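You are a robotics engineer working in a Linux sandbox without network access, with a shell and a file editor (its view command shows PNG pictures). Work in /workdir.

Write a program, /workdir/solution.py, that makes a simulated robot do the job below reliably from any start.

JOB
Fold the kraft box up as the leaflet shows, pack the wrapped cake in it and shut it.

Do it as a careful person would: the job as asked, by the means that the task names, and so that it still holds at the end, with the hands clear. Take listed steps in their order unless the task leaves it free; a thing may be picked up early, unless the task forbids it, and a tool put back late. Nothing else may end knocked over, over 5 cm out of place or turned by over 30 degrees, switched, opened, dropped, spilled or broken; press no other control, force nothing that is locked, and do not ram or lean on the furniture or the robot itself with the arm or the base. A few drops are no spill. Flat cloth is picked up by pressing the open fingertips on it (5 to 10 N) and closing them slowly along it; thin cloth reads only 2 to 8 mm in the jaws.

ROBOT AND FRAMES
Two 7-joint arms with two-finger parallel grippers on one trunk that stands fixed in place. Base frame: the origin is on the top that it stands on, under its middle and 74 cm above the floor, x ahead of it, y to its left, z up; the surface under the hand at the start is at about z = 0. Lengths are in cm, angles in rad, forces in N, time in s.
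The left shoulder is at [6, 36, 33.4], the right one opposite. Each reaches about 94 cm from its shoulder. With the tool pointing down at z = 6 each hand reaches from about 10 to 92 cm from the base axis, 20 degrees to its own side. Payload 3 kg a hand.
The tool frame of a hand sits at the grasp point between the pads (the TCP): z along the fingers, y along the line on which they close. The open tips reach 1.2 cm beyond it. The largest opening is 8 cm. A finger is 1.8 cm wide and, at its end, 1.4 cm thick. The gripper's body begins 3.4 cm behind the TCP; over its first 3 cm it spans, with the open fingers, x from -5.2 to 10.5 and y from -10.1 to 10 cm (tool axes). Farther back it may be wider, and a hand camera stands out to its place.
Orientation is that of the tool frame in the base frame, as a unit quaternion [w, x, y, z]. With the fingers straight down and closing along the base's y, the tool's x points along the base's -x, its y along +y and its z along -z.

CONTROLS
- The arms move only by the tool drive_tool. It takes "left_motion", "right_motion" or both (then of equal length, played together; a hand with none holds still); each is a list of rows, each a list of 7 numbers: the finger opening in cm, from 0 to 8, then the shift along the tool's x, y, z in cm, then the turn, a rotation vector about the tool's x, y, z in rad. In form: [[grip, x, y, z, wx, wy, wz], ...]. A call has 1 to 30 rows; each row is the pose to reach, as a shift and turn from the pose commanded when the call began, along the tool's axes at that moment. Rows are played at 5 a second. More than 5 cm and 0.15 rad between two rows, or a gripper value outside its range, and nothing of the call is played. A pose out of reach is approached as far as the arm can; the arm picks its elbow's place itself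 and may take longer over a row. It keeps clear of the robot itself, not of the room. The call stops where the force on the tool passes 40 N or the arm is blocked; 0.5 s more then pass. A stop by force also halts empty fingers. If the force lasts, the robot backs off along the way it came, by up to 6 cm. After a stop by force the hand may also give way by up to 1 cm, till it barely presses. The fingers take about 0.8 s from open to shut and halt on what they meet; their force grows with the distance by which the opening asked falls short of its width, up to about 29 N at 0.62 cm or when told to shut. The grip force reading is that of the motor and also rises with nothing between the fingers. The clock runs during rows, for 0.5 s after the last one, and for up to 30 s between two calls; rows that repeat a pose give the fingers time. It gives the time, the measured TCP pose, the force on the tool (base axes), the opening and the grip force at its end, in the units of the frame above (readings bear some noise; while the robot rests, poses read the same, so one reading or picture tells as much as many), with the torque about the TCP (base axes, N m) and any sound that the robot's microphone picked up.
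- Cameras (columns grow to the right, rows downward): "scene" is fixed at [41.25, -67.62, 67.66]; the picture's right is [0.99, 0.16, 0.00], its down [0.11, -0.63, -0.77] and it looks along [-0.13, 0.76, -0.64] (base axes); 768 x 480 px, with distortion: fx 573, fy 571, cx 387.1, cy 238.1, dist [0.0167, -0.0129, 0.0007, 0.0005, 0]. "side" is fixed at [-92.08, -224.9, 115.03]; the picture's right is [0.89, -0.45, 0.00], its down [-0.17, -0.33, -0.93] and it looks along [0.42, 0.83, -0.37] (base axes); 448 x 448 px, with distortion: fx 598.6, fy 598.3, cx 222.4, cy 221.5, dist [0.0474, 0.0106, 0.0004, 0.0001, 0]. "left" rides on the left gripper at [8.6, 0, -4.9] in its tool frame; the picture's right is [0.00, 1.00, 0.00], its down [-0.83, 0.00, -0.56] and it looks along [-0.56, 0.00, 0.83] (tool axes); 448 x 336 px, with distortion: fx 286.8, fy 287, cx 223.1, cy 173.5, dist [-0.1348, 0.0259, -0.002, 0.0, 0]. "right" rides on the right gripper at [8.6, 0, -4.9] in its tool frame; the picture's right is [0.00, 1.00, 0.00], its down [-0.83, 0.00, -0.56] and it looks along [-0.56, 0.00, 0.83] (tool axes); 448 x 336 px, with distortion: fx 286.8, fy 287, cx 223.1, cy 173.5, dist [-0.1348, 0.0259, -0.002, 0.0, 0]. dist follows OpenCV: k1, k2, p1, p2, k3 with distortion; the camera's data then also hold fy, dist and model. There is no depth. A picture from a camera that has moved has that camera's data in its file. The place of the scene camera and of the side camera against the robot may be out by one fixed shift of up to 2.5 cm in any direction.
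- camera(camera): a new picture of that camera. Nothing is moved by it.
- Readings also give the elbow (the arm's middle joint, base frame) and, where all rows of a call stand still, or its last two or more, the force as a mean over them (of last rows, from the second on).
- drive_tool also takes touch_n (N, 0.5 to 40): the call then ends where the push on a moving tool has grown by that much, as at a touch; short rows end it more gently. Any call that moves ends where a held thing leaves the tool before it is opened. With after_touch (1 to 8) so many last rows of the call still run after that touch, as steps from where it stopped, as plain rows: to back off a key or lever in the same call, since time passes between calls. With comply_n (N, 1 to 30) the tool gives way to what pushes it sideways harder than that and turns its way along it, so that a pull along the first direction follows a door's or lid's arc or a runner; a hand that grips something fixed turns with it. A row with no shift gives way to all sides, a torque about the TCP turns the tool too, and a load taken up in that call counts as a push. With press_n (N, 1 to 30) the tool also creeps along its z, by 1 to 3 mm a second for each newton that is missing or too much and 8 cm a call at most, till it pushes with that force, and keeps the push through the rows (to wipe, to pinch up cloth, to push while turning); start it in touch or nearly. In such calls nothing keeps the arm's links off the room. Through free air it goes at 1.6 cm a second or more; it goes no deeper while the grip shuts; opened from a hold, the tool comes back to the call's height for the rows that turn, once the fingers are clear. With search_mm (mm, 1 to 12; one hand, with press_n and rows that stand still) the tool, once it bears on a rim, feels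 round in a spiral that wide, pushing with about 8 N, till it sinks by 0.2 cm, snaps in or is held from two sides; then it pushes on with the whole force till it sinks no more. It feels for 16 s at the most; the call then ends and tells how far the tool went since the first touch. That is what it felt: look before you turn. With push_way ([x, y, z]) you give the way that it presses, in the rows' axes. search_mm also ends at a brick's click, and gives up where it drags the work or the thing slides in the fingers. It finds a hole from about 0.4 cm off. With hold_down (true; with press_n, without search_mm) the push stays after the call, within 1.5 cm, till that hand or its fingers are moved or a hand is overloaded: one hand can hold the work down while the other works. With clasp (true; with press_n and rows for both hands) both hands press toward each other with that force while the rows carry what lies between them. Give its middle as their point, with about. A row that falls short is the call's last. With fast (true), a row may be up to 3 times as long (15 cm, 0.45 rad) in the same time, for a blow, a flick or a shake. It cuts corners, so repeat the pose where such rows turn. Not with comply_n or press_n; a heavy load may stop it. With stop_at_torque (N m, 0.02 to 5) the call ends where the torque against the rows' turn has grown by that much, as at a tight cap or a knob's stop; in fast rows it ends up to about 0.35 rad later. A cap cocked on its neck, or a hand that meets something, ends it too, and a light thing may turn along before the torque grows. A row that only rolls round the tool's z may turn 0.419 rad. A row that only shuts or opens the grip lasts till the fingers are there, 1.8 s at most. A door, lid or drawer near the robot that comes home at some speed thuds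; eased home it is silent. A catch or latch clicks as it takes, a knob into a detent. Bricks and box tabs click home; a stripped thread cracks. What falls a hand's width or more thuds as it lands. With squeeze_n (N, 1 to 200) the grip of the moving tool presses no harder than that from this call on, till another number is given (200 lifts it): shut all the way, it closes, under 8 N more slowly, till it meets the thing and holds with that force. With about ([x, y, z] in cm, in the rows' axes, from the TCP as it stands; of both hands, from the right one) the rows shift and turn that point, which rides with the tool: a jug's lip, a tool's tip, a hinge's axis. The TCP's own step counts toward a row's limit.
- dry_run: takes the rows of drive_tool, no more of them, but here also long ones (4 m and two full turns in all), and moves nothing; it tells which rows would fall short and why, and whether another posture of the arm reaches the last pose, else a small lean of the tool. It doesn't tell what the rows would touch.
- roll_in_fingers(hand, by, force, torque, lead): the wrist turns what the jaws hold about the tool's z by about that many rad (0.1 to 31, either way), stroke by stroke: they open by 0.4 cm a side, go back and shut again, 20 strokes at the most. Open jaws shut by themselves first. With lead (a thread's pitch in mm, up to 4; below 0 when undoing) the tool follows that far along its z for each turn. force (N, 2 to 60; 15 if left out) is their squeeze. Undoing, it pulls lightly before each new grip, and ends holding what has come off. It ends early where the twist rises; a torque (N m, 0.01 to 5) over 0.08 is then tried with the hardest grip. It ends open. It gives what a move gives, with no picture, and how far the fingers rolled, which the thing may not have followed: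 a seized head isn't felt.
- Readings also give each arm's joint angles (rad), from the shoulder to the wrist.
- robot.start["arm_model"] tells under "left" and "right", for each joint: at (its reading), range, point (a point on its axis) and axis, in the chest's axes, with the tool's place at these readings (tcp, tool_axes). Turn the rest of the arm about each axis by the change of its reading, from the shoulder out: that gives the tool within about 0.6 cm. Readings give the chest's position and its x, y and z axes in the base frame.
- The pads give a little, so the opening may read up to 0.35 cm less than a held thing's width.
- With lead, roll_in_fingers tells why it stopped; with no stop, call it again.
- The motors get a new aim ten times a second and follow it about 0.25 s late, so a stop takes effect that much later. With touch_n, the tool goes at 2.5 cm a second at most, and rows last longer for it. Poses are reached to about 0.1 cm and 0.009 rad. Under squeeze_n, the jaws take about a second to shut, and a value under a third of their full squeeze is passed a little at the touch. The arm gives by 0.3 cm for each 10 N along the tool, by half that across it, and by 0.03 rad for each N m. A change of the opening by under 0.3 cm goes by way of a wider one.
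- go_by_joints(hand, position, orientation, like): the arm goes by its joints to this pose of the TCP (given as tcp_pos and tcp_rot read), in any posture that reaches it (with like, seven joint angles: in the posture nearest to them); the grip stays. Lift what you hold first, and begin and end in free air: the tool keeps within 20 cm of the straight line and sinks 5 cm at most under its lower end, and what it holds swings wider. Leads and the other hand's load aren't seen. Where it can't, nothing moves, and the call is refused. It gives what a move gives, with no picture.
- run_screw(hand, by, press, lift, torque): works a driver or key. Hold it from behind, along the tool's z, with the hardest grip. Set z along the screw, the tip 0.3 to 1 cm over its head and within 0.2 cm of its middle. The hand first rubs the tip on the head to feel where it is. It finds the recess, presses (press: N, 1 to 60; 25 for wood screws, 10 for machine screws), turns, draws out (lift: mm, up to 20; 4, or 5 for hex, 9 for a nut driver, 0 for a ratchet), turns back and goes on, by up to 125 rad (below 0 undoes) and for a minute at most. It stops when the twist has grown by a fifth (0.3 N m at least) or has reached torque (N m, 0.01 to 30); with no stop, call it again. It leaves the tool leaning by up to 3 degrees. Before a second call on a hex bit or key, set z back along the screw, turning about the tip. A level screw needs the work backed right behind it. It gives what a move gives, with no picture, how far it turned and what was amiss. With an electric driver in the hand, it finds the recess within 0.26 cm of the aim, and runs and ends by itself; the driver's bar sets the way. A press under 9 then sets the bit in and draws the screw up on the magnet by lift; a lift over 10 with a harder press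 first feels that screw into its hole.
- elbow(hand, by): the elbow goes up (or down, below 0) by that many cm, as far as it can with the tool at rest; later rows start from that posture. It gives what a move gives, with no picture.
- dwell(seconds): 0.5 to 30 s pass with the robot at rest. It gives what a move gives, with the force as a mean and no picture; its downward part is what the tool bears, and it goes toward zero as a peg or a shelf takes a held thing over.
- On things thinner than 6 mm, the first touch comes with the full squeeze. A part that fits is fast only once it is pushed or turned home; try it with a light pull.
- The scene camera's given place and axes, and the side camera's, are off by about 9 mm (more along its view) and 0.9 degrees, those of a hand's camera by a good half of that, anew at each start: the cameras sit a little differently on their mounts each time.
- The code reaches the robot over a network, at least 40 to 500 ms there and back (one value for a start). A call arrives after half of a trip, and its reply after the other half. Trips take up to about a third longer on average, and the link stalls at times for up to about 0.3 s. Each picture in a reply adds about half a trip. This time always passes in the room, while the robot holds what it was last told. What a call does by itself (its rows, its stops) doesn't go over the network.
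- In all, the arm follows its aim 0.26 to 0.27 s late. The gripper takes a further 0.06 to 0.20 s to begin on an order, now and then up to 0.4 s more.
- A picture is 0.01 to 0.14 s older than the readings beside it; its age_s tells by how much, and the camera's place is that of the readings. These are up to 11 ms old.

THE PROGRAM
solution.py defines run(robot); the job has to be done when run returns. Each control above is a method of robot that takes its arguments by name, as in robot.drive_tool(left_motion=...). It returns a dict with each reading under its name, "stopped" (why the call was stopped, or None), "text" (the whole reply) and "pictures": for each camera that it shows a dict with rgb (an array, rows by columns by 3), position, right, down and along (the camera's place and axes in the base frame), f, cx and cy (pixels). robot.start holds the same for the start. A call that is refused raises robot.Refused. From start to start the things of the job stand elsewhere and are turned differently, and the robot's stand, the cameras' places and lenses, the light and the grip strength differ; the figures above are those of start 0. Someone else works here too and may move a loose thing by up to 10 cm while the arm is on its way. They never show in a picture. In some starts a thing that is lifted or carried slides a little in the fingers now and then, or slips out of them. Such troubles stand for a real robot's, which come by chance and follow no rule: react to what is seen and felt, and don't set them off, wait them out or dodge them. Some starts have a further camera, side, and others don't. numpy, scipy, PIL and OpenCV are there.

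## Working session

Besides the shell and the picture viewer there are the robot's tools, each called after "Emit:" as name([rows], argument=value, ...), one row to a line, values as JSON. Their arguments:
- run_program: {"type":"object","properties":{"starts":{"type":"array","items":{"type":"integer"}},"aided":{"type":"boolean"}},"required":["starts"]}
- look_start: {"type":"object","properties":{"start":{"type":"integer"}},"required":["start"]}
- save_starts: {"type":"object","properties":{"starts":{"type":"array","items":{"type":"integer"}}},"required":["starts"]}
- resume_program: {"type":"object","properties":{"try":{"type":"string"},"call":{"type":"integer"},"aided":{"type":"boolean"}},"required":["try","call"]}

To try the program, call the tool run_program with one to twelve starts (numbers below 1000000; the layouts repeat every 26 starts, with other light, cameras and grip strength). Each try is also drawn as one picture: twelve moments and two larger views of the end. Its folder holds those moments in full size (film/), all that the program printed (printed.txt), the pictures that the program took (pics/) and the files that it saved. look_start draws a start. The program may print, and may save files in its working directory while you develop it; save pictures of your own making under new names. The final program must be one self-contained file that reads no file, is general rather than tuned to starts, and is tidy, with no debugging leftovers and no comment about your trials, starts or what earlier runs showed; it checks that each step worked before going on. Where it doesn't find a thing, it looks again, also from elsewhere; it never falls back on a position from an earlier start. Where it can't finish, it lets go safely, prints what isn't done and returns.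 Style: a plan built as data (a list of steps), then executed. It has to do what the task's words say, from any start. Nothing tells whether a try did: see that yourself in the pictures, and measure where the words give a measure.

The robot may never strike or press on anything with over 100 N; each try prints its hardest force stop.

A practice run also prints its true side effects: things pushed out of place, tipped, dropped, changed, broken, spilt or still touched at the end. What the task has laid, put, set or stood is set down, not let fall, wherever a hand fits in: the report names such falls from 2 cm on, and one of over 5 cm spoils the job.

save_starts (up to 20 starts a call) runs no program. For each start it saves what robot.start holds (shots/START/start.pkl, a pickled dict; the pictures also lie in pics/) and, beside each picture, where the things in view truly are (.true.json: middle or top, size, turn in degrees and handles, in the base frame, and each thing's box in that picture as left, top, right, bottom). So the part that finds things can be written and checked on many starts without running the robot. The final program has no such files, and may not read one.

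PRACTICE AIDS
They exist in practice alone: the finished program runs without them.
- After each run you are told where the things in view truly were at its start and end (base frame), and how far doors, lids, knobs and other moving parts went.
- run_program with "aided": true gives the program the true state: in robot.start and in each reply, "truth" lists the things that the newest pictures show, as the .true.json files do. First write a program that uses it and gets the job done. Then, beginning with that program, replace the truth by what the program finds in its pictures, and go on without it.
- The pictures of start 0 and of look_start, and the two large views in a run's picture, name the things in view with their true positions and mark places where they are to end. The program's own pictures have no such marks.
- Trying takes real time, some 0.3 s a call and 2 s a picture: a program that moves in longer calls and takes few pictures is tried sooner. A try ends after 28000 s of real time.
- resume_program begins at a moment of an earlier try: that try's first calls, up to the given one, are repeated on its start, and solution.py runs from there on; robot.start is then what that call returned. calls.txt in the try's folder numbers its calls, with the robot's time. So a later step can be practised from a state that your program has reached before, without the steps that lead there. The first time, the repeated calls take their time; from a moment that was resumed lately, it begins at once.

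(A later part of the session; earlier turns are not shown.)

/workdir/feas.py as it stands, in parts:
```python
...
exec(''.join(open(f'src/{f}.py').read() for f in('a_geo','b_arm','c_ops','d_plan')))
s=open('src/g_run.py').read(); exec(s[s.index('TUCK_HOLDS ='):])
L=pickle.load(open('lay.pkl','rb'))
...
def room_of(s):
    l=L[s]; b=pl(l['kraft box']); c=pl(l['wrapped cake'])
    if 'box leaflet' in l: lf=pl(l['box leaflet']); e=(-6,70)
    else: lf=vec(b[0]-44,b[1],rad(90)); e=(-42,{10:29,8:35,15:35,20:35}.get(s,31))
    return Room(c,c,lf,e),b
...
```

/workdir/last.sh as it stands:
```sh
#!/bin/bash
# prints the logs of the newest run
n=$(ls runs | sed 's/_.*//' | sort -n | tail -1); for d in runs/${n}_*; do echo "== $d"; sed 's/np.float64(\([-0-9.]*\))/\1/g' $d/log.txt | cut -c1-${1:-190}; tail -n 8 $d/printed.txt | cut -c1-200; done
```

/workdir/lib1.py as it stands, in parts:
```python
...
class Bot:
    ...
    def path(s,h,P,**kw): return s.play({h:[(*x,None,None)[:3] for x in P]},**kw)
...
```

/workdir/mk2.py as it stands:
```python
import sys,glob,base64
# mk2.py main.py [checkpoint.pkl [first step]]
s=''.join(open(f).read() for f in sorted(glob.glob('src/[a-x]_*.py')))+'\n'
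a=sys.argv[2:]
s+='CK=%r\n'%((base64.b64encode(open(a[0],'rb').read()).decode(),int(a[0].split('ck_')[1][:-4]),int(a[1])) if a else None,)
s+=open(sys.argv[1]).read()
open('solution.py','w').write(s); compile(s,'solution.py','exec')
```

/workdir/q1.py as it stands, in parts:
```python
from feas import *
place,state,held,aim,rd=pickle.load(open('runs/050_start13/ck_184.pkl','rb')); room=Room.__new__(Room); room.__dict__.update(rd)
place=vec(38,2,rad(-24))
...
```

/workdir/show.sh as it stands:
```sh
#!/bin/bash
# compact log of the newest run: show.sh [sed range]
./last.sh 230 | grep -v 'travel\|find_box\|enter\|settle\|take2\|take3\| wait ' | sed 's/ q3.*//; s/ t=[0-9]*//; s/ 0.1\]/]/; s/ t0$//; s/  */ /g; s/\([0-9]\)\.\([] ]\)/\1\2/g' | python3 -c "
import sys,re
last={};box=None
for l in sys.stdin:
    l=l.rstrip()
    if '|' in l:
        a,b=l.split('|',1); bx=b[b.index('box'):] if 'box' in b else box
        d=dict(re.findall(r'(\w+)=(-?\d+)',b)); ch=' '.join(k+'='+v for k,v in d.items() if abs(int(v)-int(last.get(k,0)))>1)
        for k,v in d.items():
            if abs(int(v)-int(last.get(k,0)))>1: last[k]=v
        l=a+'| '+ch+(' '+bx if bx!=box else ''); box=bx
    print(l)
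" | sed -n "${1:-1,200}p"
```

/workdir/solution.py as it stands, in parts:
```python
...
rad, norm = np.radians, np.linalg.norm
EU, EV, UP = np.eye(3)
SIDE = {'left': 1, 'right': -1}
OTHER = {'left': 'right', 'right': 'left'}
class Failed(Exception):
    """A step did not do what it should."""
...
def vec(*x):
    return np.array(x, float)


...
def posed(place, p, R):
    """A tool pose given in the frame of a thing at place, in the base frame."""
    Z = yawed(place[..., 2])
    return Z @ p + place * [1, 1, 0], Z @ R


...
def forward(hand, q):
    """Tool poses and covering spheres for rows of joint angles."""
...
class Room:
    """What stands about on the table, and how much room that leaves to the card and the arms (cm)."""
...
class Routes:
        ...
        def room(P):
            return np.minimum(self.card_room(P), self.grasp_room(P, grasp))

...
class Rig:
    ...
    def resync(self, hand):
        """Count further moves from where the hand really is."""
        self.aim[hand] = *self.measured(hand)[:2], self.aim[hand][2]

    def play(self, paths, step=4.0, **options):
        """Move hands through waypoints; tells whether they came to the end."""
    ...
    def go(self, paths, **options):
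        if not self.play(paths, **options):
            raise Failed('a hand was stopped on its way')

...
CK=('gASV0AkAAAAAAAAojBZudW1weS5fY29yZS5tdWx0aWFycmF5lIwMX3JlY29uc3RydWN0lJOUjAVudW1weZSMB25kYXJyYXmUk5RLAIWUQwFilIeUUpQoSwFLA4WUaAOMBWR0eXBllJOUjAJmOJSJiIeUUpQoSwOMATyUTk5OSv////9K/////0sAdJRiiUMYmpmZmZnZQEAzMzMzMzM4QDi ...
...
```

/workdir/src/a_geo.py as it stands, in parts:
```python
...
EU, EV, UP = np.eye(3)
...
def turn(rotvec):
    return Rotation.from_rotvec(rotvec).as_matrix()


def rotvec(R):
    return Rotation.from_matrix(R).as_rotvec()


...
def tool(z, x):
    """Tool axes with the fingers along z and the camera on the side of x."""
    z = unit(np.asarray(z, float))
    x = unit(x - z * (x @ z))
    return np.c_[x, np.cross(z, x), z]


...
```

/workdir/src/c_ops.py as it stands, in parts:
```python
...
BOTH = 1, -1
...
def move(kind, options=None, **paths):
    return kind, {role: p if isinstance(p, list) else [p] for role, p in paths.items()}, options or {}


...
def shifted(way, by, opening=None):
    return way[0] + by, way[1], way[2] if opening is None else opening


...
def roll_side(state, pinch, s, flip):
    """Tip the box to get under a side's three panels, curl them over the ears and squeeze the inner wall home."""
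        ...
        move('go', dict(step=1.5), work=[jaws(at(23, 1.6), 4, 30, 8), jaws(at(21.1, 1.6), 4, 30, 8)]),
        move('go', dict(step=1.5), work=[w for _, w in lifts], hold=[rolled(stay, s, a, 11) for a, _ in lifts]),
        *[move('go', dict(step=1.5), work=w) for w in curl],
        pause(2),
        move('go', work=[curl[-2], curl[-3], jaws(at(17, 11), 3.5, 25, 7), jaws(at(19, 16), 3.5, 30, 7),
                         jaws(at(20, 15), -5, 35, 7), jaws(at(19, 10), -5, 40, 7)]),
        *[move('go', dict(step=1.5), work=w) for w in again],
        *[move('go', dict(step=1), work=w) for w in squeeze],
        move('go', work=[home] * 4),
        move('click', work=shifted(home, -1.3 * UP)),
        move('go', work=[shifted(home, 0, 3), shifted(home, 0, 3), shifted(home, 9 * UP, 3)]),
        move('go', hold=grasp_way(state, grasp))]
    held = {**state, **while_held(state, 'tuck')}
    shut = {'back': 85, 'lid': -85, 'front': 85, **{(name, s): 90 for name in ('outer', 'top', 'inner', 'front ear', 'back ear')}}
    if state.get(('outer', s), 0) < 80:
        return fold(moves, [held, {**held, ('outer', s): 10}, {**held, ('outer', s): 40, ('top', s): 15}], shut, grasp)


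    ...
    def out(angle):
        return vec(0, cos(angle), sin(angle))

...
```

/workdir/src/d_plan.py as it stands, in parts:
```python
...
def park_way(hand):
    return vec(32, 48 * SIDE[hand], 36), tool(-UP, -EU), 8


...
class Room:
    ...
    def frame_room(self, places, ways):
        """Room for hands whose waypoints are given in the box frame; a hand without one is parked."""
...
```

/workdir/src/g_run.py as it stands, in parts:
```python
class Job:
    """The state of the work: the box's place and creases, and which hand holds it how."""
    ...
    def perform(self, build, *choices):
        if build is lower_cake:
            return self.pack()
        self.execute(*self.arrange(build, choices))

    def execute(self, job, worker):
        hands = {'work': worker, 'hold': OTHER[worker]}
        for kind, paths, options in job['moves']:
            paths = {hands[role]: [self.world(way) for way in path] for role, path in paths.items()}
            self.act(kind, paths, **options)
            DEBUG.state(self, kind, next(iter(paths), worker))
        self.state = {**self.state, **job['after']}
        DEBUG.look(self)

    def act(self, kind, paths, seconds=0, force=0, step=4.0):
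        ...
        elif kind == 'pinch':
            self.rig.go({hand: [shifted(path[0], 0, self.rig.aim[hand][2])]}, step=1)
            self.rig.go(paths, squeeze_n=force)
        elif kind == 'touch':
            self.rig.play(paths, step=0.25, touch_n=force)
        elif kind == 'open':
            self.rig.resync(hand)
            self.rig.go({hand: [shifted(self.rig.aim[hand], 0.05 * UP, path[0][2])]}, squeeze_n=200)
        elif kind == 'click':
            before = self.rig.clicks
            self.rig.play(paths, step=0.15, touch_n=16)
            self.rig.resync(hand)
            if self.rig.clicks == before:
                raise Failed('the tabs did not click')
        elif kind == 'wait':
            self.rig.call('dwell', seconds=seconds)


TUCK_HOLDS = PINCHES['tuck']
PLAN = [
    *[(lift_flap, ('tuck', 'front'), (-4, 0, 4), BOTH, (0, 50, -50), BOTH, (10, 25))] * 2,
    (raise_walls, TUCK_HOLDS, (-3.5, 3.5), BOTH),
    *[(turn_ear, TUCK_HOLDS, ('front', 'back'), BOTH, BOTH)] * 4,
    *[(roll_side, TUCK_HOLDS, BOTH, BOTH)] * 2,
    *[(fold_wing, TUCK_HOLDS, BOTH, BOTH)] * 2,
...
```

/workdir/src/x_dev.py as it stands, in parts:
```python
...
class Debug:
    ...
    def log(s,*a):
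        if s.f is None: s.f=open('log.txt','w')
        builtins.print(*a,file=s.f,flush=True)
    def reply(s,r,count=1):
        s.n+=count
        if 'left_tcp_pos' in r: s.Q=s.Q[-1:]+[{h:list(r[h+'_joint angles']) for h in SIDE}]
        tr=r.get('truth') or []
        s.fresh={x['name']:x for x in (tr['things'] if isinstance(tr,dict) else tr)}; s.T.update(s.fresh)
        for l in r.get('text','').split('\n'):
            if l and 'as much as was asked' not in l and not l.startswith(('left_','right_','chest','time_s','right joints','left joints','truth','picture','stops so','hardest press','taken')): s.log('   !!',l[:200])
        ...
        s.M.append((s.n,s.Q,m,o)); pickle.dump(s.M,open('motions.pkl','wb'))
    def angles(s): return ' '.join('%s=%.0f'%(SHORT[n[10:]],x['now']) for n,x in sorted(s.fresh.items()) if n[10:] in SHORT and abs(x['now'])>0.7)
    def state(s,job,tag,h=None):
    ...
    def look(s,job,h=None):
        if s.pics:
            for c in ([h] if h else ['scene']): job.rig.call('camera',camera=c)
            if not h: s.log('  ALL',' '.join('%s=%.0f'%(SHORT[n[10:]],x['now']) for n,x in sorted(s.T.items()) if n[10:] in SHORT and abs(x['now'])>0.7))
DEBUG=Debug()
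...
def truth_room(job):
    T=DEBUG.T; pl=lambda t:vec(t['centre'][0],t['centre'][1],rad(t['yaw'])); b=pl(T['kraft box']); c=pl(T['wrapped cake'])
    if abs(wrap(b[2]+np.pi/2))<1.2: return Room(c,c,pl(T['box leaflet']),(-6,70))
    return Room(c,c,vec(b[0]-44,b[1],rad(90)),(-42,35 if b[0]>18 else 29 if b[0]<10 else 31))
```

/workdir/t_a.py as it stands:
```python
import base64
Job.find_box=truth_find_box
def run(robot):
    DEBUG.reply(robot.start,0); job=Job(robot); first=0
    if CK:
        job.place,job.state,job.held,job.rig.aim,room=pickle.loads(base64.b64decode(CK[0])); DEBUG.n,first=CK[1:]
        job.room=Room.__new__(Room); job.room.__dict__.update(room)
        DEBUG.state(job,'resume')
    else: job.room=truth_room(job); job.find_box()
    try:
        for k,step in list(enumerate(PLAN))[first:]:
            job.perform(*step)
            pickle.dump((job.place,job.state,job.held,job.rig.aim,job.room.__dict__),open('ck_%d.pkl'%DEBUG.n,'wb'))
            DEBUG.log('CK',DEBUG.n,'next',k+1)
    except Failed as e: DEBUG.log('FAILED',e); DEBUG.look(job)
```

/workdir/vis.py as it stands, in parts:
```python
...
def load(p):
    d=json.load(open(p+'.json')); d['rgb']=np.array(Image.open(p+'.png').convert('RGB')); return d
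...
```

View /workdir/runs/054_start13/film.png

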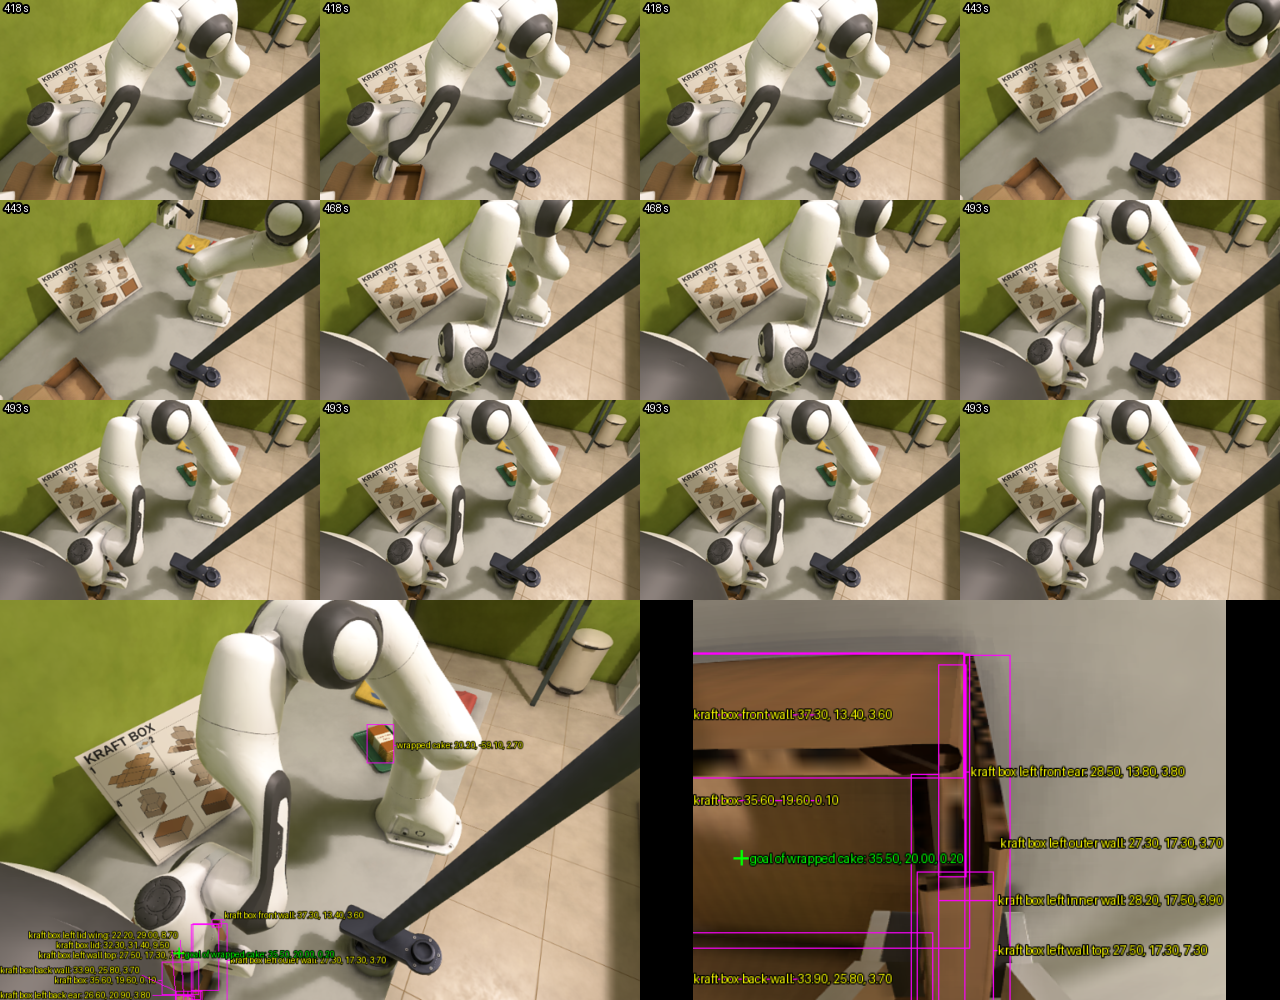

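```bash
cd /workdir && python3 - <<'E'
s=open('src/c_ops.py').read()
s=s.replace("""        move('go', work=[home] * 4),
        move('click', work=shifted(home, -1.3 * UP)),
""","""        move('click', work=home),
""")
open('src/c_ops.py','w').write(s)
s=open('src/g_run.py').read()
a=s.index("        elif kind == 'click':"); b=s.index("        elif kind == 'wait':")
s=s[:a]+"""        elif kind == 'click':
            before = self.rig.clicks
            for force in (14, 20, 26):
                self.rig.go({hand: [shifted(path[0], 0.2 * UP, 0.1)] * 4}, squeeze_n=200)
                DEBUG.state(self, 'squeezed', hand)
                self.rig.go({hand: [path[0]] * 2})
                self.rig.play({hand: [shifted(path[0], -1.3 * UP)]}, step=0.15, touch_n=force)
                self.rig.resync(hand)
                if self.rig.clicks >= before + 2:
                    break
            if self.rig.clicks == before:
                raise Failed('the tabs did not click')
"""+s[b:]
s=s.replace("""    def execute(self, job, worker):
        hands = {'work': worker, 'hold': OTHER[worker]}
        for kind, paths, options in job['moves']:
""","""    def execute(self, job, worker, first=0):
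        hands = {'work': worker, 'hold': OTHER[worker]}
        for k, (kind, paths, options) in list(enumerate(job['moves']))[first:]:
            DEBUG.mark(self, (job['choice'], worker, k))
""")
open('src/g_run.py','w').write(s)
s=open('src/x_dev.py').read()
s=s.replace("s.M=[];","s.M=[]; s.CK={}; s.step=0;")
s=s.replace("""    def angles(s):""","""    def mark(s,job,mid=None):
        s.CK[s.n]=pickle.dumps((job.place,job.state,job.held,job.rig.aim,job.room.__dict__,s.step,mid)); pickle.dump(s.CK,open('ck.pkl','wb'))
    def angles(s):""")
open('src/x_dev.py','w').write(s)
open('t_a.py','w').write('''import base64
Job.find_box=truth_find_box
def run(robot):
    DEBUG.reply(robot.start,0); job=Job(robot); first=0; mid=None
    if CK:
        job.place,job.state,job.held,job.rig.aim,room,first,mid=pickle.loads(base64.b64decode(CK[0])); DEBUG.n=CK[1]
        job.room=Room.__new__(Room); job.room.__dict__.update(room)
        DEBUG.state(job,'resume')
    else: job.room=truth_room(job); job.find_box()
    try:
        for k,step in list(enumerate(PLAN))[first:]:
            DEBUG.step=k
            if mid:
                job.execute(dict(step[0](job.state,*mid[0]),choice=mid[0]),mid[1],mid[2] if CK[2] is None else CK[2]); mid=None
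            else:
                DEBUG.mark(job); DEBUG.log('CK',DEBUG.n,'step',k); job.perform(*step)
    except Failed as e: DEBUG.log('FAILED',e); DEBUG.look(job)
''')
open('mk2.py','w').write('''import sys,glob,base64,pickle
# mk2.py main.py [run call [move index]]
s=''.join(open(f).read() for f in sorted(glob.glob('src/[a-x]_*.py')))+'\\n'
a=sys.argv[2:]; ck=None
if a:
    C=pickle.load(open(glob.glob('runs/%s*/ck.pkl'%a[0])[0],'rb')); n=int(a[1])
    if n not in C: print(sorted(C))
    print(pickle.loads(C[n])[5:]); ck=base64.b64encode(C[n]).decode(),n,int(a[2]) if a[2:] else None
s+='CK=%r\\n'%(ck,)+open(sys.argv[1]).read()
open('solution.py','w').write(s); compile(s,'solution.py','exec')
''')
E
cat > q4.py <<'E'
from feas import *
place,state,held,aim,rd=pickle.load(open('runs/050_start13/ck_184.pkl','rb'))
M=pickle.load(open('runs/054_start13/motions.pkl','rb'))
place=vec(36,20,rad(16)); 
import re
place=place+0
job=roll_side(state,(1,25,-1),-1,-1)
k=[m[0] for m in job['moves']].index('click')
W=lambda w:(*posed(place,*w[:2]),w[2])
aim={'right':W(job['moves'][k-1][1]['work'][-1]),'left':W(job['moves'][4][1]['hold'][-1])}
Q=[m for m in M if m[0]==220][0][1][-1]
for h in SIDE: print(forward(h,np.array([Q[h]]))[0],aim[h][0])
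pickle.dump({220:pickle.dumps((place,state,('left',('tuck',1,25,-1)),aim,rd,8,(((1,25,-1),-1,-1),'right',k)))},open('runs/054_start13/ck.pkl','wb'))
E
python3 q4.py; grep find_box runs/054_start13/log.txt
```

```text
[[34.67293778 39.23891787 16.60956341]] [35.02907134 38.98623833 16.69026264]
[[28.10982144 18.05524734  4.34214198]] [28.45192511 17.83562435  4.40170834]
   find_box [ 35.3  24.2 -14. ] [ 35.7  24.2 -14. ]
```

```bash
cd /workdir && sed -i 's/place=vec(36,20,rad(16));/place=vec(35.65,20.23,rad(16));/' q4.py && python3 q4.py && python3 mk2.py t_a.py 054 220
```

```text
[[34.67293778 39.23891787 16.60956341]] [34.67907134 39.21623833 16.69026264]
[[28.10982144 18.05524734  4.34214198]] [28.10192511 18.06562435  4.40170834]
(8, (((1, 25, -1), -1, -1), 'right', 20))
```

Emit:
resume_program(try="054_start13", call=220, aided=true)

```text
start 13: the program ran to its end; ended at 639 s after 49 calls; force stops 0; side effects: none; picture: runs/055_start13/film.png
truly, at the start (base frame, cm): kraft box middle [13.1, -14.9, 0.1], turned -96.0 degrees; wrapped cake middle [20.2, -59.1, 2.7], turned -130.0 degrees; kraft box inside top [13.5, -14.9, 0.2], turned -96.0 degrees; box leaflet middle [57.1, -17.8, 13.3], turned -106.0 degrees; kraft box tuck flap middle [41.5, -17.7, 0.1], turned to -0.0 degrees (shut 90.0, open 0.0); kraft box left lid wing middle [33.4, -6.4, 0.1], turned to 0.0 degrees (shut 90.0, open 0.0); kraft box lid middle [32.3, -16.8, 0.1], turned to -0.0 degrees (shut 90.0, open 0.0); red t-shirt middle [9.0, -89.3, 1.1]; kraft box right lid wing middle [31.3, -27.2, 0.1], turned to 0.0 degrees (shut 90.0, open 0.0); kraft box left back ear middle [23.7, -4.8, 0.1], turned to 0.0 degrees (shut 90.0, open 0.0); kraft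 box back wall middle [22.7, -15.8, 0.1], turned to -0.0 degrees (shut 90.0, open 0.0); cake tray middle [20.2, -59.1, 0.6], turned -130.0 degrees; yellow t-shirt middle [30.0, -89.3, 1.1]; kraft box right back ear middle [21.4, -26.8, 0.1], turned to 0.0 degrees (shut 90.0, open 0.0)
truly, at the end (base frame, cm): kraft box middle [20.9, -4.2, 0.1], turned -79.0 degrees; wrapped cake middle [20.2, -59.1, 2.7], turned -130.0 degrees; kraft box inside top [21.3, -4.1, 0.2], turned -79.0 degrees; box leaflet middle [57.1, -17.8, 13.3], turned -106.0 degrees; kraft box right wall top middle [22.5, -12.4, 7.3], turned to 87.0 degrees (shut 90.0, open 0.0); kraft box right inner wall middle [22.5, -12.1, 3.8], turned to 92.5 degrees (shut 90.0, open 0.0); kraft box right front ear middle [18.9, -13.1, 3.8], turned to 89.5 degrees (shut 90.0, open 0.0); cake tray middle [20.2, -59.1, 0.6], turned -130.0 degrees; kraft box lid middle [33.3, -1.7, 7.1], turned to -87.3 degrees (shut 90.0, open 0.0); kraft box tuck flap middle [41.1, -0.1, 9.6], turned to 55.9 degrees (shut 90.0, open 0.0); kraft box back wall middle [27.2, -2.9, 3.7], turned to 85.4 degrees (shut 90.0, open 0.0); kraft box front wall middle [14.6, -5.4, 3.6], turned to 84.8 degrees (shut 90.0, open 0.0); kraft box left lid wing middle [31.8, 6.6, 9.8], turned to 76.8 degrees (shut 90.0, open 0.0)
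truly, parts that move: kraft box tuck flap turns from 90 (shut) to 0 (open) degrees: -0 at the start, -0 to 78 on the way, 55.9 at the end; kraft box left lid wing turns from 90 (shut) to 0 (open) degrees: 0 at the start, -18.5 to 133.1 on the way, 76.8 at the end; kraft box lid turns from 90 (shut) to 0 (open) degrees: -0 at the start, -93.7 to -0 on the way, -87.3 at the end; kraft box right lid wing turns from 90 (shut) to 0 (open) degrees: 0 at the start, -16.7 to 154.5 on the way, 90.3 at the end; kraft box left back ear turns from 90 (shut) to 0 (open) degrees: 0 at the start, 0 to 90.2 on the way, 89.5 at the end; kraft box back wall turns from 90 (shut) to 0 (open) degrees: -0 at the start, -0 to 85.9 on the way, 85.4 at the end; kraft box right back ear turns from 90 (shut) to 0 (open) degrees: 0 at the start, 0 to 89.5 on the way, 89.5 at the end; kraft box right wall top turns from 90 (shut) to 0 (open) degrees: 87.1 at the start, 87 to 87.1 on the way, 87 at the end
```

```bash
cd /workdir && ./show.sh
```

```text
== runs/055_start13
220 resume l [ 4.3 18.6 16.6] F [2 1 1] g=0.20 | B=86 F=85 lbe=90 lw=-18 lo=90 L=-64 rfe=90 ri=92 rw=-17 ro=90 rt=87 T=54 box [35.9, 19.7,] 16.0
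221 squeezed r [-8.3 0.1 4.6] F [-2 -0 -1] g=0.61 | L=-66 box [35.9, 19.7, 0.2] 16.0 t1
224 squeezed r [-8.3 -0 4.7] F [ 0 1 -0] g=0.61 |  box [35.9, 19.5, 0.4] 16.0 t1
 !! heard: click, click
226 click r [-8.3 -0 4.3] F [0 1 0] g=0.64 |  box [35.9, 19.6, 0.2] 16.0
227 go r [-8.1 -0.1 13.5] F [1 0 0] g=3.05 |  box [35.9, 19.7, 0.2] 16.0
228 go l [ 4.2 20.6 12.6] F [-0 -0 0] g=0.20 | L=-78 T=65 box [35.7, 19.8, 0.6] 16.0 t4
 ALL B=86 F=85 lbe=90 lw=-18 lo=90 lt=87 L=-78 rfe=90 ri=92 rw=-17 ro=90 rt=87 T=65
CK 229 step 9
== fold_wing right ((1, 25, -1), -1, 1) spare 2.3 [(('left', ('tuck', 1, 25, -1)), array([ 22., 18., -174]))]
232 slid l [ 4.5 20.4 12.6] F [ 0 0 -1] g=0.20 | lt=87 L=-83 rbe=90 box [21.5, 18.3,] -174.0
== fold_wing right ((1, 25, -1), -1, 1) spare 2.3 [(('left', ('tuck', 1, 25, -1)), array([ 22., 18., -174]))]
232 slid l [ 4.5 20.4 12.6] F [ 0 0 -1] g=0.20 | 
237 go r [-5.4 12.8 9.6] F [-1 0 2] g=0.00 | lw=133 L=-93 T=78 box [17.0, 18.2, 2.5] -168.0 t14
239 go r [-11.6 12.3 19.4] F [-0 -0 -0] g=0.00 | lw=77 box [17.1, 18.2, 2.5] -168.0 t14
 ALL B=86 F=85 lbe=90 lw=77 lo=90 lt=87 L=-93 rbe=90 rfe=90 ri=92 rw=-16 ro=90 rt=87 T=78
CK 240 step 10
== fold_wing right ((-1, 25, 1), 1, 1) spare 3.2 [(('left', ('tuck', 1, 25, -1)), array([ 22., 18., -164])), (('left', ('tuck', -1, 25, 1)), array([ 22., 18., -74]))]
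242 slid l [ 4.5 20.5 12.6] F [0 1 0] g=0.20 |  box [17.1, 17.2, 2.4] -158.0 t14
248 take1 l [-4.4 21.5 11.6] F [-0 -0 -0] g=0.21 | L=-86 T=64 box [17.6, 17.2, 0.3] -154.0 t1
254 slid l [-4.3 20.5 12.7] F [ 1 -0 -0] g=0.20 | L=-83 box [21.7, 18.0,] -74.0
== fold_wing right ((-1, 25, 1), 1, 1) spare 3.2 [(('left', ('tuck', -1, 25, 1)), array([ 22., 18., -74]))]
254 slid l [-4.3 20.5 12.7] F [ 1 -0 -0] g=0.20 | 
257 go r [ 5.5 12.8 9.6] F [ 0 -0 2] g=0.00 | lfe=90 li=92 L=-88 rw=154 T=71 box [20.8, 20.1, 1.2] -77.0 t6
259 go r [11.5 12.4 19.2] F [ 0 -1 0] g=0.00 | rw=90 box [20.8, 20.0, 1.1] -77.0 t6
 ALL B=86 F=85 lbe=90 lfe=90 li=92 lw=77 lo=90 lt=87 L=-88 rbe=90 rfe=90 ri=92 rw=90 ro=90 rt=87 T=71
CK 260 step 11
cake -11.818985657983992 left 1.5 1
== lower_cake left (1.5, 1) spare 2.3 [(('left', ('tuck', -1, 25, 1)), array([ 22., -6., -74]))]
262 slid l [-4.2 20.6 12.6] F [ 0 -1 0] g=0.20 |  box [21.0, -4.0, 1.0] -77.0 t6
== lower_cake left (1.5, 1) spare 1.9 []
 jump refused it found no way there; nothing moved
 !! left hand out of reach, approached as far as the arm can: row 8 (row 8: the arm would meet the other arm; short by 1.1 cm and 0.017 rad)
FAILED a hand was stopped on its way
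 ALL B=85 F=85 lbe=90 lfe=90 li=92 lw=77 lo=90 lt=87 L=-87 rbe=90 rfe=90 ri=92 rw=90 ro=90 rt=87 T=56
```

```bash
cd /workdir
cat > q5.py <<'E'
from feas import *
for s in range(26):
    room,place=room_of(s); cake=room.cake; room.cake=None; room.tray=vec(999,0,0); out=[]
    for lean in (0,10,20,30):
        best=(-99,)
        for hand,along,flip,sg in product(SIDE,(0,1.5,-1.5),BOTH,BOTH):
            R=tool(-UP,flip*EV)@turn(rad(sg*lean)*EV); way=(*posed(cake,vec(0,along,4.55),R),8)
            for other in (park_way(OTHER[hand]),):
                r=min(room.frame_room(np.zeros((1,3)),{hand:shifted(way,up*UP)})[0] for up in (0,6))
            if r-0.2*abs(along)>best[0]: best=(r-0.2*abs(along),hand[0],along,flip,sg)
        out.append('%5.1f %s %4.1f'%best[:3])
    print('%2d'%s,(cake*[1,1,57.3]).round(),'d=%.0f'%np.hypot(cake[0]-6,abs(cake[1])-36),' | '.join(out),' box',(place*[1,1,57.3]).round())
E
python3 q5.py
```

```text
 0 [ 21. -25.  12.] d=19  -0.4 l  1.5 |   1.4 l  1.5 |  -0.8 l -1.5 |  -3.0 r  1.5  box [ 13.  13. -93.]
 1 [ 15. -58.  89.] d=24 -16.7 l -1.5 |  -3.3 r -1.5 |  -0.7 r -1.5 |   2.1 r -1.5  box [ 18. -20. -99.]
 2 [12. 18. 95.] d=19  -0.6 r -1.5 |   0.1 r -1.5 |   0.7 r -1.5 |   1.2 r -1.5  box [ 11. -18. 115.]
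 3 [ 24. -24. -86.] d=22   0.3 l  1.5 |   0.0 l  1.5 |   1.4 l  1.5 |   3.9 l  1.5  box [ 14.   6. -97.]
 4 [ 6. 18. 79.] d=18  -1.8 r -1.5 |  -1.0 r -1.5 |  -0.4 r -1.5 |   0.2 r -1.5  box [ 14. -17.  62.]
 5 [  16.   59. -117.] d=25 -11.3 r  1.5 |  -3.6 l -1.5 |  -1.6 l -1.5 |   0.5 l -1.5  box [13. 17. 72.]
 6 [  12.   62. -174.] d=27 -15.3 r  1.5 |   1.8 l -1.5 |   5.6 l -1.5 |   6.0 l  0.0  box [10. 19. 60.]
 7 [  19.   18. -173.] d=23   4.3 r  1.5 |   1.4 r -1.5 |   0.7 l  1.5 |   4.4 l  1.5  box [ 11. -17. 100.]
 8 [   9.   69. -117.] d=33  -0.6 l  0.0 |   2.4 l  0.0 |   5.4 l  0.0 |   6.0 l  0.0  box [19. 24. 94.]
 9 [ 22. -27. -89.] d=18  -3.0 l  1.5 |  -3.5 l  1.5 |  -2.4 l  1.5 |   0.1 l  1.5  box [ 18.   9. -59.]
10 [   0.   20. -116.] d=17  -2.6 r  1.5 |  -2.1 r  1.5 |  -1.6 r  1.5 |  -1.1 r  1.5  box [ 10. -15.  87.]
11 [  14.   19. -124.] d=19   0.2 r  1.5 |   3.5 r  1.5 |   4.7 r  0.0 |   6.0 r  0.0  box [  9. -18.  98.]
12 [  18.   59. -164.] d=26  -9.9 r  1.5 |  -0.2 l -1.5 |   3.1 l -1.5 |   5.7 l -1.5  box [ 13.  15. 104.]
13 [  20.  -59. -130.] d=27 -12.8 l  1.5 |   1.8 r  1.5 |   5.5 r  1.5 |   6.0 r  0.0  box [ 13. -15. -96.]
14 [ 16. -18. 125.] d=20   1.8 l -1.5 |   4.0 l  0.0 |   2.1 l -1.5 |   2.8 l -1.5  box [ 10.  18. -57.]
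15 [  19.   66. -131.] d=33  -0.6 l  0.0 |   2.2 l  0.0 |   5.2 l  0.0 |   6.0 l  0.0  box [20. 27. 88.]
16 [ 21. -29.  15.] d=16  -4.4 l  1.5 |  -2.7 l  1.5 |  -2.1 l  1.5 |  -7.4 r  1.5  box [ 13.  16. -79.]
17 [ 20.  21. 172.] d=20   1.7 r  1.5 |   2.0 r -1.5 |  -2.7 r  1.5 |   0.4 l  1.5  box [  8. -18.  51.]
18 [  26.  -29. -156.] d=22  -2.3 l -1.5 |   0.5 l -1.5 |   0.8 l  1.5 |  -2.7 r  1.5  box [ 13.  18. -74.]
19 [20. 23.  5.] d=20   1.1 r -1.5 |   2.7 r  0.0 |   0.2 r  0.0 |   0.4 l -1.5  box [ 13. -17.  56.]
20 [ 12.  62. 121.] d=27 -15.6 r -1.5 |   0.4 l -1.5 |   3.6 l -1.5 |   6.0 l  0.0  box [ 19.  21. 101.]
21 [ 16. -23.  86.] d=16  -2.5 l -1.5 |  -1.8 l  0.0 |  -3.0 l -1.5 |  -2.2 l -1.5  box [ 17.  17. -82.]
22 [  16.   58. -150.] d=24 -10.5 r  1.5 |  -2.5 l -1.5 |   0.5 l -1.5 |   3.7 l -1.5  box [ 11.  18. 100.]
23 [ 6. 19. 64.] d=17  -1.6 r -1.5 |   0.4 r -1.5 |   1.2 r -1.5 |   2.0 r -1.5  box [ 13. -19. 109.]
24 [  1. -17.  12.] d=19  -1.7 l  0.0 |  -3.1 l  1.5 |  -1.9 r  1.5 |  -0.4 r  0.0  box [   2.   20. -118.]
25 [ 13.  65. 161.] d=29  -1.4 l -1.5 |   2.8 l -1.5 |   6.0 l  0.0 |   6.0 l  0.0  box [ 14.  18. 113.]
```

```bash
cd /workdir && cat > q6.py <<'E'
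from feas import *
np.set_printoptions(precision=2,suppress=True,linewidth=200)
def J(h,q,w):
    Q=q+np.r_[np.zeros((1,7)),1e-4*np.eye(7)]; p,R,_=forward(h,Q)
    return p[0],R[0],np.c_[(p[1:]-p[0])/100,w*rotvec(R[1:]@R[0].T)].T/1e-4
rows=[]
for f in ('054','055','051'):
  for n,Q,m,o in pickle.load(open(f'runs/{f}_start13/motions.pkl','rb')):
    if len(Q)<2: continue
    for key,mo in m.items():
        h=key[:-7]; q=np.array(Q[0][h]); q1=np.array(Q[1][h]); p0,R0,_=J(h,q,1); nulls=0; path=0
        for r in mo:
            pt,Rt=p0+R0@r[1:4],R0@turn(r[4:]); 
            pa,Ra,_=J(h,q,1)
            for k in np.linspace(0,1,5)[1:]:
                p,R,A=J(h,q,1); e=np.r_[(pa+k*(pt-pa)-p)/100,rotvec(Ra@turn(k*rotvec(Ra.T@Rt))@R.T)]
                q=q+np.linalg.pinv(A)@e
        N=np.linalg.svd(J(h,q1,1)[2])[2][-1]; N*=np.sign(N[2])
        print(n,h[0],len(mo),'q',q1,'dq3 real %.2f pinv %.2f'%(q1[2]-Q[0][h][2],q[2]-Q[0][h][2]),'null err %.3f'%(N@(q1-q)),'N',N)
E
python3 q6.py | awk 'NR%1==0' | cut -c1-170 | head -75
```

```text
186 l 10 q [-0.42 -0.19  0.02  2.94  1.23  0.6  -1.68] dq3 real -0.12 pinv -0.11 null err -0.014 N [-0.69  0.    0.71 -0.01  0.1   0.12 -0.06]
187 l 8 q [-0.44 -0.13 -0.01  2.91  1.2   0.64 -1.7 ] dq3 real -0.03 pinv -0.03 null err -0.002 N [-0.7   0.    0.71 -0.01  0.07  0.08 -0.04]
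188 l 2 q [-0.59 -0.41 -0.08  2.94  0.81  0.83 -1.45] dq3 real -0.07 pinv -0.07 null err -0.018 N [-0.63  0.03  0.68 -0.03  0.27  0.18 -0.19]
190 l 1 q [-0.3   0.26  0.01  2.13  0.15  1.37 -0.73] dq3 real 0.00 pinv -0.00 null err 0.001 N [-0.68 -0.    0.7   0.01 -0.15 -0.02  0.13]
191 l 2 q [-0.29  0.28  0.02  2.29  0.17  1.2  -0.74] dq3 real 0.01 pinv 0.01 null err -0.001 N [-0.69  0.    0.69  0.01 -0.18 -0.03  0.15]
192 l 1 q [-0.29  0.28  0.02  2.29  0.17  1.2  -0.74] dq3 real -0.00 pinv 0.00 null err -0.001 N [-0.69  0.    0.69  0.01 -0.18 -0.03  0.15]
193 l 5 q [-0.25  0.22  0.02  2.35  0.12  1.14 -0.64] dq3 real 0.00 pinv 0.00 null err -0.000 N [-0.7   0.    0.69  0.   -0.15 -0.02  0.12]
194 l 2 q [-0.25  0.21  0.02  2.35  0.12  1.14 -0.64] dq3 real 0.00 pinv 0.00 null err 0.000 N [-0.7   0.    0.69  0.   -0.15 -0.02  0.12]
195 l 1 q [-0.25  0.22  0.02  2.35  0.11  1.14 -0.64] dq3 real 0.00 pinv 0.00 null err 0.001 N [-0.7   0.    0.69  0.   -0.15 -0.02  0.12]
196 l 7 q [-0.3  -0.07 -0.04  2.76  0.38  0.96 -0.46] dq3 real -0.06 pinv -0.06 null err -0.005 N [-0.7   0.    0.71 -0.    0.05  0.02 -0.04]
197 l 4 q [-0.28 -0.04  0.02  2.56  0.26  1.26 -0.19] dq3 real 0.05 pinv 0.06 null err -0.005 N [-0.71 -0.    0.71 -0.    0.03  0.01 -0.02]
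199 r 1 q [ 1.44  0.24  0.06  2.4  -1.08  0.57  0.59] dq3 real -0.00 pinv -0.00 null err 0.001 N [-0.68  0.01  0.69 -0.02 -0.17  0.13  0.09]
201 r 3 q [ 1.43  0.37  0.02  2.35 -1.2   0.52  0.69] dq3 real -0.04 pinv -0.05 null err 0.009 N [-0.66  0.01  0.67 -0.03 -0.23  0.2   0.11]
202 r 2 q [ 1.43  0.37  0.02  2.34 -1.2   0.52  0.69] dq3 real 0.00 pinv -0.00 null err 0.000 N [-0.66  0.01  0.67 -0.03 -0.23  0.2   0.11]
203 r 2 q [ 1.43  0.37  0.01  2.34 -1.22  0.53  0.7 ] dq3 real -0.00 pinv -0.00 null err 0.001 N [-0.66  0.01  0.67 -0.03 -0.23  0.2   0.11]
204 r 5 q [ 1.42  0.48 -0.06  2.27 -1.28  0.45  0.72] dq3 real -0.07 pinv -0.05 null err -0.041 N [-0.64 -0.01  0.66 -0.03 -0.28  0.25  0.12]
205 r 6 q [ 1.35  0.36 -0.02  2.31 -1.11  0.46  0.5 ] dq3 real 0.04 pinv 0.04 null err 0.010 N [-0.66  0.    0.67 -0.03 -0.26  0.19  0.14]
205 l 6 q [-0.27 -0.22  0.02  2.77  0.29  1.06 -0.24] dq3 real 0.01 pinv 0.01 null err -0.001 N [-0.68 -0.    0.7  -0.01  0.16  0.04 -0.13]
206 r 3 q [ 1.26  0.32  0.02  2.29 -0.95  0.46  0.29] dq3 real 0.04 pinv 0.03 null err 0.003 N [-0.66  0.01  0.66 -0.04 -0.28  0.15  0.17]
207 r 2 q [ 1.22  0.32  0.03  2.26 -0.9   0.47  0.19] dq3 real 0.01 pinv 0.00 null err 0.004 N [-0.65  0.01  0.66 -0.04 -0.29  0.14  0.17]
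208 r 3 q [ 1.18  0.34  0.03  2.22 -0.86  0.47  0.12] dq3 real -0.00 pinv -0.00 null err 0.005 N [-0.64  0.01  0.66 -0.04 -0.31  0.15  0.19]
209 r 2 q [ 1.14  0.39  0.02  2.16 -0.85  0.45  0.07] dq3 real -0.01 pinv -0.01 null err 0.005 N [-0.62  0.01  0.64 -0.04 -0.35  0.16  0.22]
210 r 2 q [ 1.13  0.45  0.01  2.11 -0.87  0.43  0.06] dq3 real -0.02 pinv -0.02 null err 0.003 N [-0.6   0.01  0.62 -0.05 -0.4   0.18  0.24]
212 r 11 q [ 1.49  0.38  0.07  2.34 -1.36  0.7   0.92] dq3 real 0.07 pinv 0.08 null err -0.021 N [-0.67  0.02  0.69 -0.01 -0.18  0.22  0.05]
213 r 4 q [ 1.42  0.38  0.03  2.31 -1.4   0.65  0.85] dq3 real -0.04 pinv -0.04 null err 0.009 N [-0.67  0.01  0.69 -0.01 -0.18  0.22  0.05]
214 r 3 q [ 1.37  0.39  0.01  2.28 -1.42  0.62  0.8 ] dq3 real -0.02 pinv -0.03 null err 0.008 N [-0.66  0.    0.69 -0.01 -0.18  0.22  0.04]
215 r 2 q [ 1.34  0.43 -0.02  2.23 -1.44  0.59  0.77] dq3 real -0.02 pinv -0.03 null err 0.005 N [-0.66 -0.    0.69 -0.01 -0.19  0.24  0.04]
216 r 4 q [ 1.35  0.48 -0.06  2.18 -1.58  0.64  0.88] dq3 real -0.04 pinv -0.04 null err 0.005 N [-0.65 -0.02  0.69  0.   -0.18  0.26 -0.  ]
217 r 3 q [ 1.18  0.5   0.01  2.14 -1.24  0.44  0.47] dq3 real 0.07 pinv 0.07 null err 0.005 N [-0.62  0.01  0.66 -0.03 -0.32  0.25  0.14]
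218 r 2 q [ 0.99  0.56  0.17  2.11 -0.89  0.41  0.09] dq3 real 0.16 pinv 0.15 null err -0.004 N [-0.56  0.06  0.57 -0.06 -0.47  0.21  0.28]
219 r 2 q [ 0.81  0.62  0.35  2.08 -0.64  0.48 -0.19] dq3 real 0.17 pinv 0.18 null err -0.003 N [-0.52  0.12  0.51 -0.06 -0.55  0.18  0.35]
220 r 2 q [ 0.69  0.67  0.47  2.03 -0.49  0.58 -0.36] dq3 real 0.12 pinv 0.12 null err 0.000 N [-0.49  0.17  0.49 -0.05 -0.57  0.15  0.37]
221 r 4 q [ 0.72  0.65  0.45  2.05 -0.52  0.54 -0.31] dq3 real -0.02 pinv -0.03 null err -0.000 N [-0.5   0.16  0.49 -0.05 -0.57  0.15  0.37]
222 r 9 q [ 0.73  0.65  0.44  2.06 -0.53  0.53 -0.3 ] dq3 real -0.01 pinv -0.02 null err -0.001 N [-0.5   0.15  0.49 -0.05 -0.57  0.16  0.37]
221 r 4 q [ 0.72  0.64  0.44  2.06 -0.51  0.54 -0.32] dq3 real -0.02 pinv -0.02 null err 0.001 N [-0.5   0.15  0.49 -0.05 -0.57  0.15  0.37]
222 r 2 q [ 0.72  0.64  0.44  2.06 -0.51  0.54 -0.32] dq3 real -0.00 pinv -0.00 null err -0.001 N [-0.5   0.15  0.49 -0.05 -0.57  0.15  0.37]
223 r 9 q [ 0.72  0.64  0.44  2.06 -0.51  0.54 -0.32] dq3 real 0.00 pinv -0.02 null err 0.000 N [-0.5   0.15  0.49 -0.05 -0.57  0.15  0.37]
224 r 4 q [ 0.72  0.64  0.45  2.06 -0.51  0.56 -0.32] dq3 real 0.01 pinv 0.00 null err 0.001 N [-0.5   0.15  0.5  -0.05 -0.56  0.15  0.36]
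225 r 2 q [ 0.72  0.64  0.44  2.06 -0.51  0.55 -0.32] dq3 real -0.00 pinv -0.00 null err -0.000 N [-0.5   0.15  0.5  -0.05 -0.57  0.15  0.36]
226 r 9 q [ 0.73  0.65  0.44  2.06 -0.52  0.54 -0.32] dq3 real -0.00 pinv -0.02 null err 0.001 N [-0.5   0.15  0.49 -0.05 -0.57  0.15  0.37]
227 r 5 q [ 0.63  0.46  0.56  2.09 -0.37  0.7  -0.41] dq3 real 0.12 pinv 0.12 null err 0.001 N [-0.57  0.17  0.59 -0.03 -0.45  0.1   0.3 ]
228 l 2 q [-0.3  -0.07 -0.05  2.76  0.38  0.98 -0.45] dq3 real -0.07 pinv -0.07 null err -0.003 N [-0.7   0.    0.71 -0.    0.06  0.02 -0.05]
231 l 30 q [ 0.44  0.36  0.55  2.22 -0.55  1.18 -1.03] dq3 real 0.60 pinv 0.61 null err -0.009 N [-0.65  0.15  0.67 -0.03 -0.25  0.13  0.18]
232 l 8 q [ 0.63  0.23  0.77  2.45 -0.73  1.04 -1.17] dq3 real 0.22 pinv 0.22 null err -0.003 N [-0.67  0.15  0.67 -0.02 -0.19  0.13  0.14]
235 r 1 q [ 0.7   0.69  0.05  1.61  0.38  1.52 -2.62] dq3 real 0.00 pinv -0.00 null err 0.002 N [-0.57  0.01  0.69  0.03 -0.36 -0.12  0.24]
237 r 18 q [ 0.87  0.36  0.12  2.24  0.34  0.89 -2.51] dq3 real 0.07 pinv 0.04 null err 0.045 N [-0.66  0.02  0.66  0.02 -0.29 -0.07  0.21]
239 r 6 q [ 0.93  0.17  0.03  2.2   0.11  0.92 -2.35] dq3 real -0.09 pinv -0.07 null err -0.029 N [-0.69  0.    0.7   0.   -0.15 -0.01  0.11]
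242 l 2 q [ 0.59  0.28  0.72  2.37 -0.69  1.1  -1.13] dq3 real -0.05 pinv -0.05 null err 0.001 N [-0.66  0.16  0.67 -0.03 -0.22  0.14  0.16]
243 l 8 q [ 0.61  0.32  0.7   2.34 -0.7   1.13 -1.13] dq3 real -0.01 pinv -0.01 null err -0.002 N [-0.65  0.18  0.66 -0.03 -0.24  0.16  0.17]
244 l 2 q [ 0.64  0.24  0.78  2.23 -0.57  1.29 -1.2 ] dq3 real 0.07 pinv 0.07 null err -0.000 N [-0.66  0.16  0.69 -0.02 -0.19  0.11  0.15]
246 l 1 q [ 0.77  0.33  0.04  2.05  0.27  1.36 -1.91] dq3 real 0.00 pinv -0.00 null err 0.003 N [-0.67  0.01  0.7   0.01 -0.19 -0.05  0.16]
247 l 2 q [ 0.78  0.35  0.07  2.19  0.3   1.19 -1.92] dq3 real 0.03 pinv 0.02 null err 0.015 N [-0.67  0.01  0.68  0.01 -0.23 -0.06  0.18]
248 l 1 q [ 0.78  0.35  0.07  2.2   0.3   1.19 -1.92] dq3 real 0.00 pinv 0.00 null err 0.001 N [-0.67  0.01  0.68  0.01 -0.22 -0.06  0.18]
249 l 5 q [ 0.76  0.26  0.08  2.31  0.35  1.08 -2.  ] dq3 real 0.01 pinv 0.01 null err 0.005 N [-0.69  0.01  0.69  0.01 -0.18 -0.05  0.14]
250 l 2 q [ 0.76  0.26  0.08  2.3   0.34  1.1  -1.99] dq3 real 0.00 pinv 0.00 null err 0.000 N [-0.69  0.01  0.69  0.01 -0.18 -0.05  0.14]
251 l 2 q [ 0.77  0.25  0.08  2.31  0.34  1.08 -1.99] dq3 real 0.00 pinv 0.00 null err 0.001 N [-0.69  0.01  0.69  0.01 -0.18 -0.05  0.14]
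252 l 2 q [ 0.76  0.26  0.08  2.3   0.34  1.09 -1.99] dq3 real 0.00 pinv -0.00 null err 0.001 N [-0.69  0.01  0.69  0.01 -0.18 -0.05  0.14]
253 l 1 q [ 0.76  0.26  0.08  2.3   0.34  1.09 -1.99] dq3 real 0.00 pinv -0.00 null err 0.000 N [-0.69  0.01  0.69  0.01 -0.18 -0.05  0.14]
254 l 17 q [ 0.31 -0.02 -0.26  2.72  0.76  0.82 -1.78] dq3 real -0.34 pinv -0.39 null err 0.065 N [-0.71  0.    0.71 -0.    0.02  0.01 -0.01]
257 r 18 q [ 1.05  0.47  0.04  2.15  1.01  0.3  -1.73] dq3 real 0.01 pinv -0.03 null err 0.049 N [-0.59 -0.    0.6   0.06 -0.42 -0.2   0.25]
259 r 6 q [ 1.31  0.18 -0.33  2.29  0.3   0.54 -1.12] dq3 real -0.35 pinv -0.34 null err -0.027 N [-0.68 -0.05  0.67  0.01 -0.24 -0.04  0.16]
262 l 17 q [ 0.67  0.17 -0.01  2.49  1.09  0.63 -1.5 ] dq3 real 0.25 pinv 0.30 null err -0.076 N [-0.7  -0.    0.7   0.01 -0.11 -0.09  0.06]
263 l 8 q [ 0.63  0.22 -0.03  2.44  1.08  0.74 -1.5 ] dq3 real -0.01 pinv -0.02 null err 0.003 N [-0.69 -0.01  0.7   0.02 -0.13 -0.12  0.07]
264 l 2 q [ 0.56  0.05 -0.1   2.47  0.89  0.89 -1.38] dq3 real -0.07 pinv -0.08 null err 0.011 N [-0.71 -0.    0.71  0.   -0.03 -0.02  0.02]
266 l 30 q [ 0.51  0.62  0.47  1.23 -0.27  1.35 -1.66] dq3 real 0.47 pinv 0.49 null err -0.025 N [-0.46  0.14  0.72 -0.02 -0.45  0.07  0.21]
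267 l 14 q [ 0.9   1.    0.53  0.84 -0.45  1.38 -2.  ] dq3 real 0.06 pinv 0.07 null err 0.043 N [-0.29  0.16  0.69 -0.04 -0.61  0.11  0.18]
186 l 17 q [-0.03 -0.04  0.42  2.78  1.72  0.38 -1.58] dq3 real 0.29 pinv 0.29 null err -0.013 N [-0.71 -0.01  0.71  0.    0.01  0.03  0.01]
187 l 4 q [-0.08 -0.22  0.53  2.76  0.9   0.44 -0.7 ] dq3 real 0.10 pinv 0.12 null err -0.027 N [-0.66 -0.07  0.68 -0.03  0.24  0.12 -0.16]
189 r 9 q [ 1.32  0.23  0.13  2.29 -0.65  0.94  0.84] dq3 real 0.11 pinv 0.09 null err 0.036 N [-0.68  0.02  0.69 -0.02 -0.17  0.09  0.11]
```

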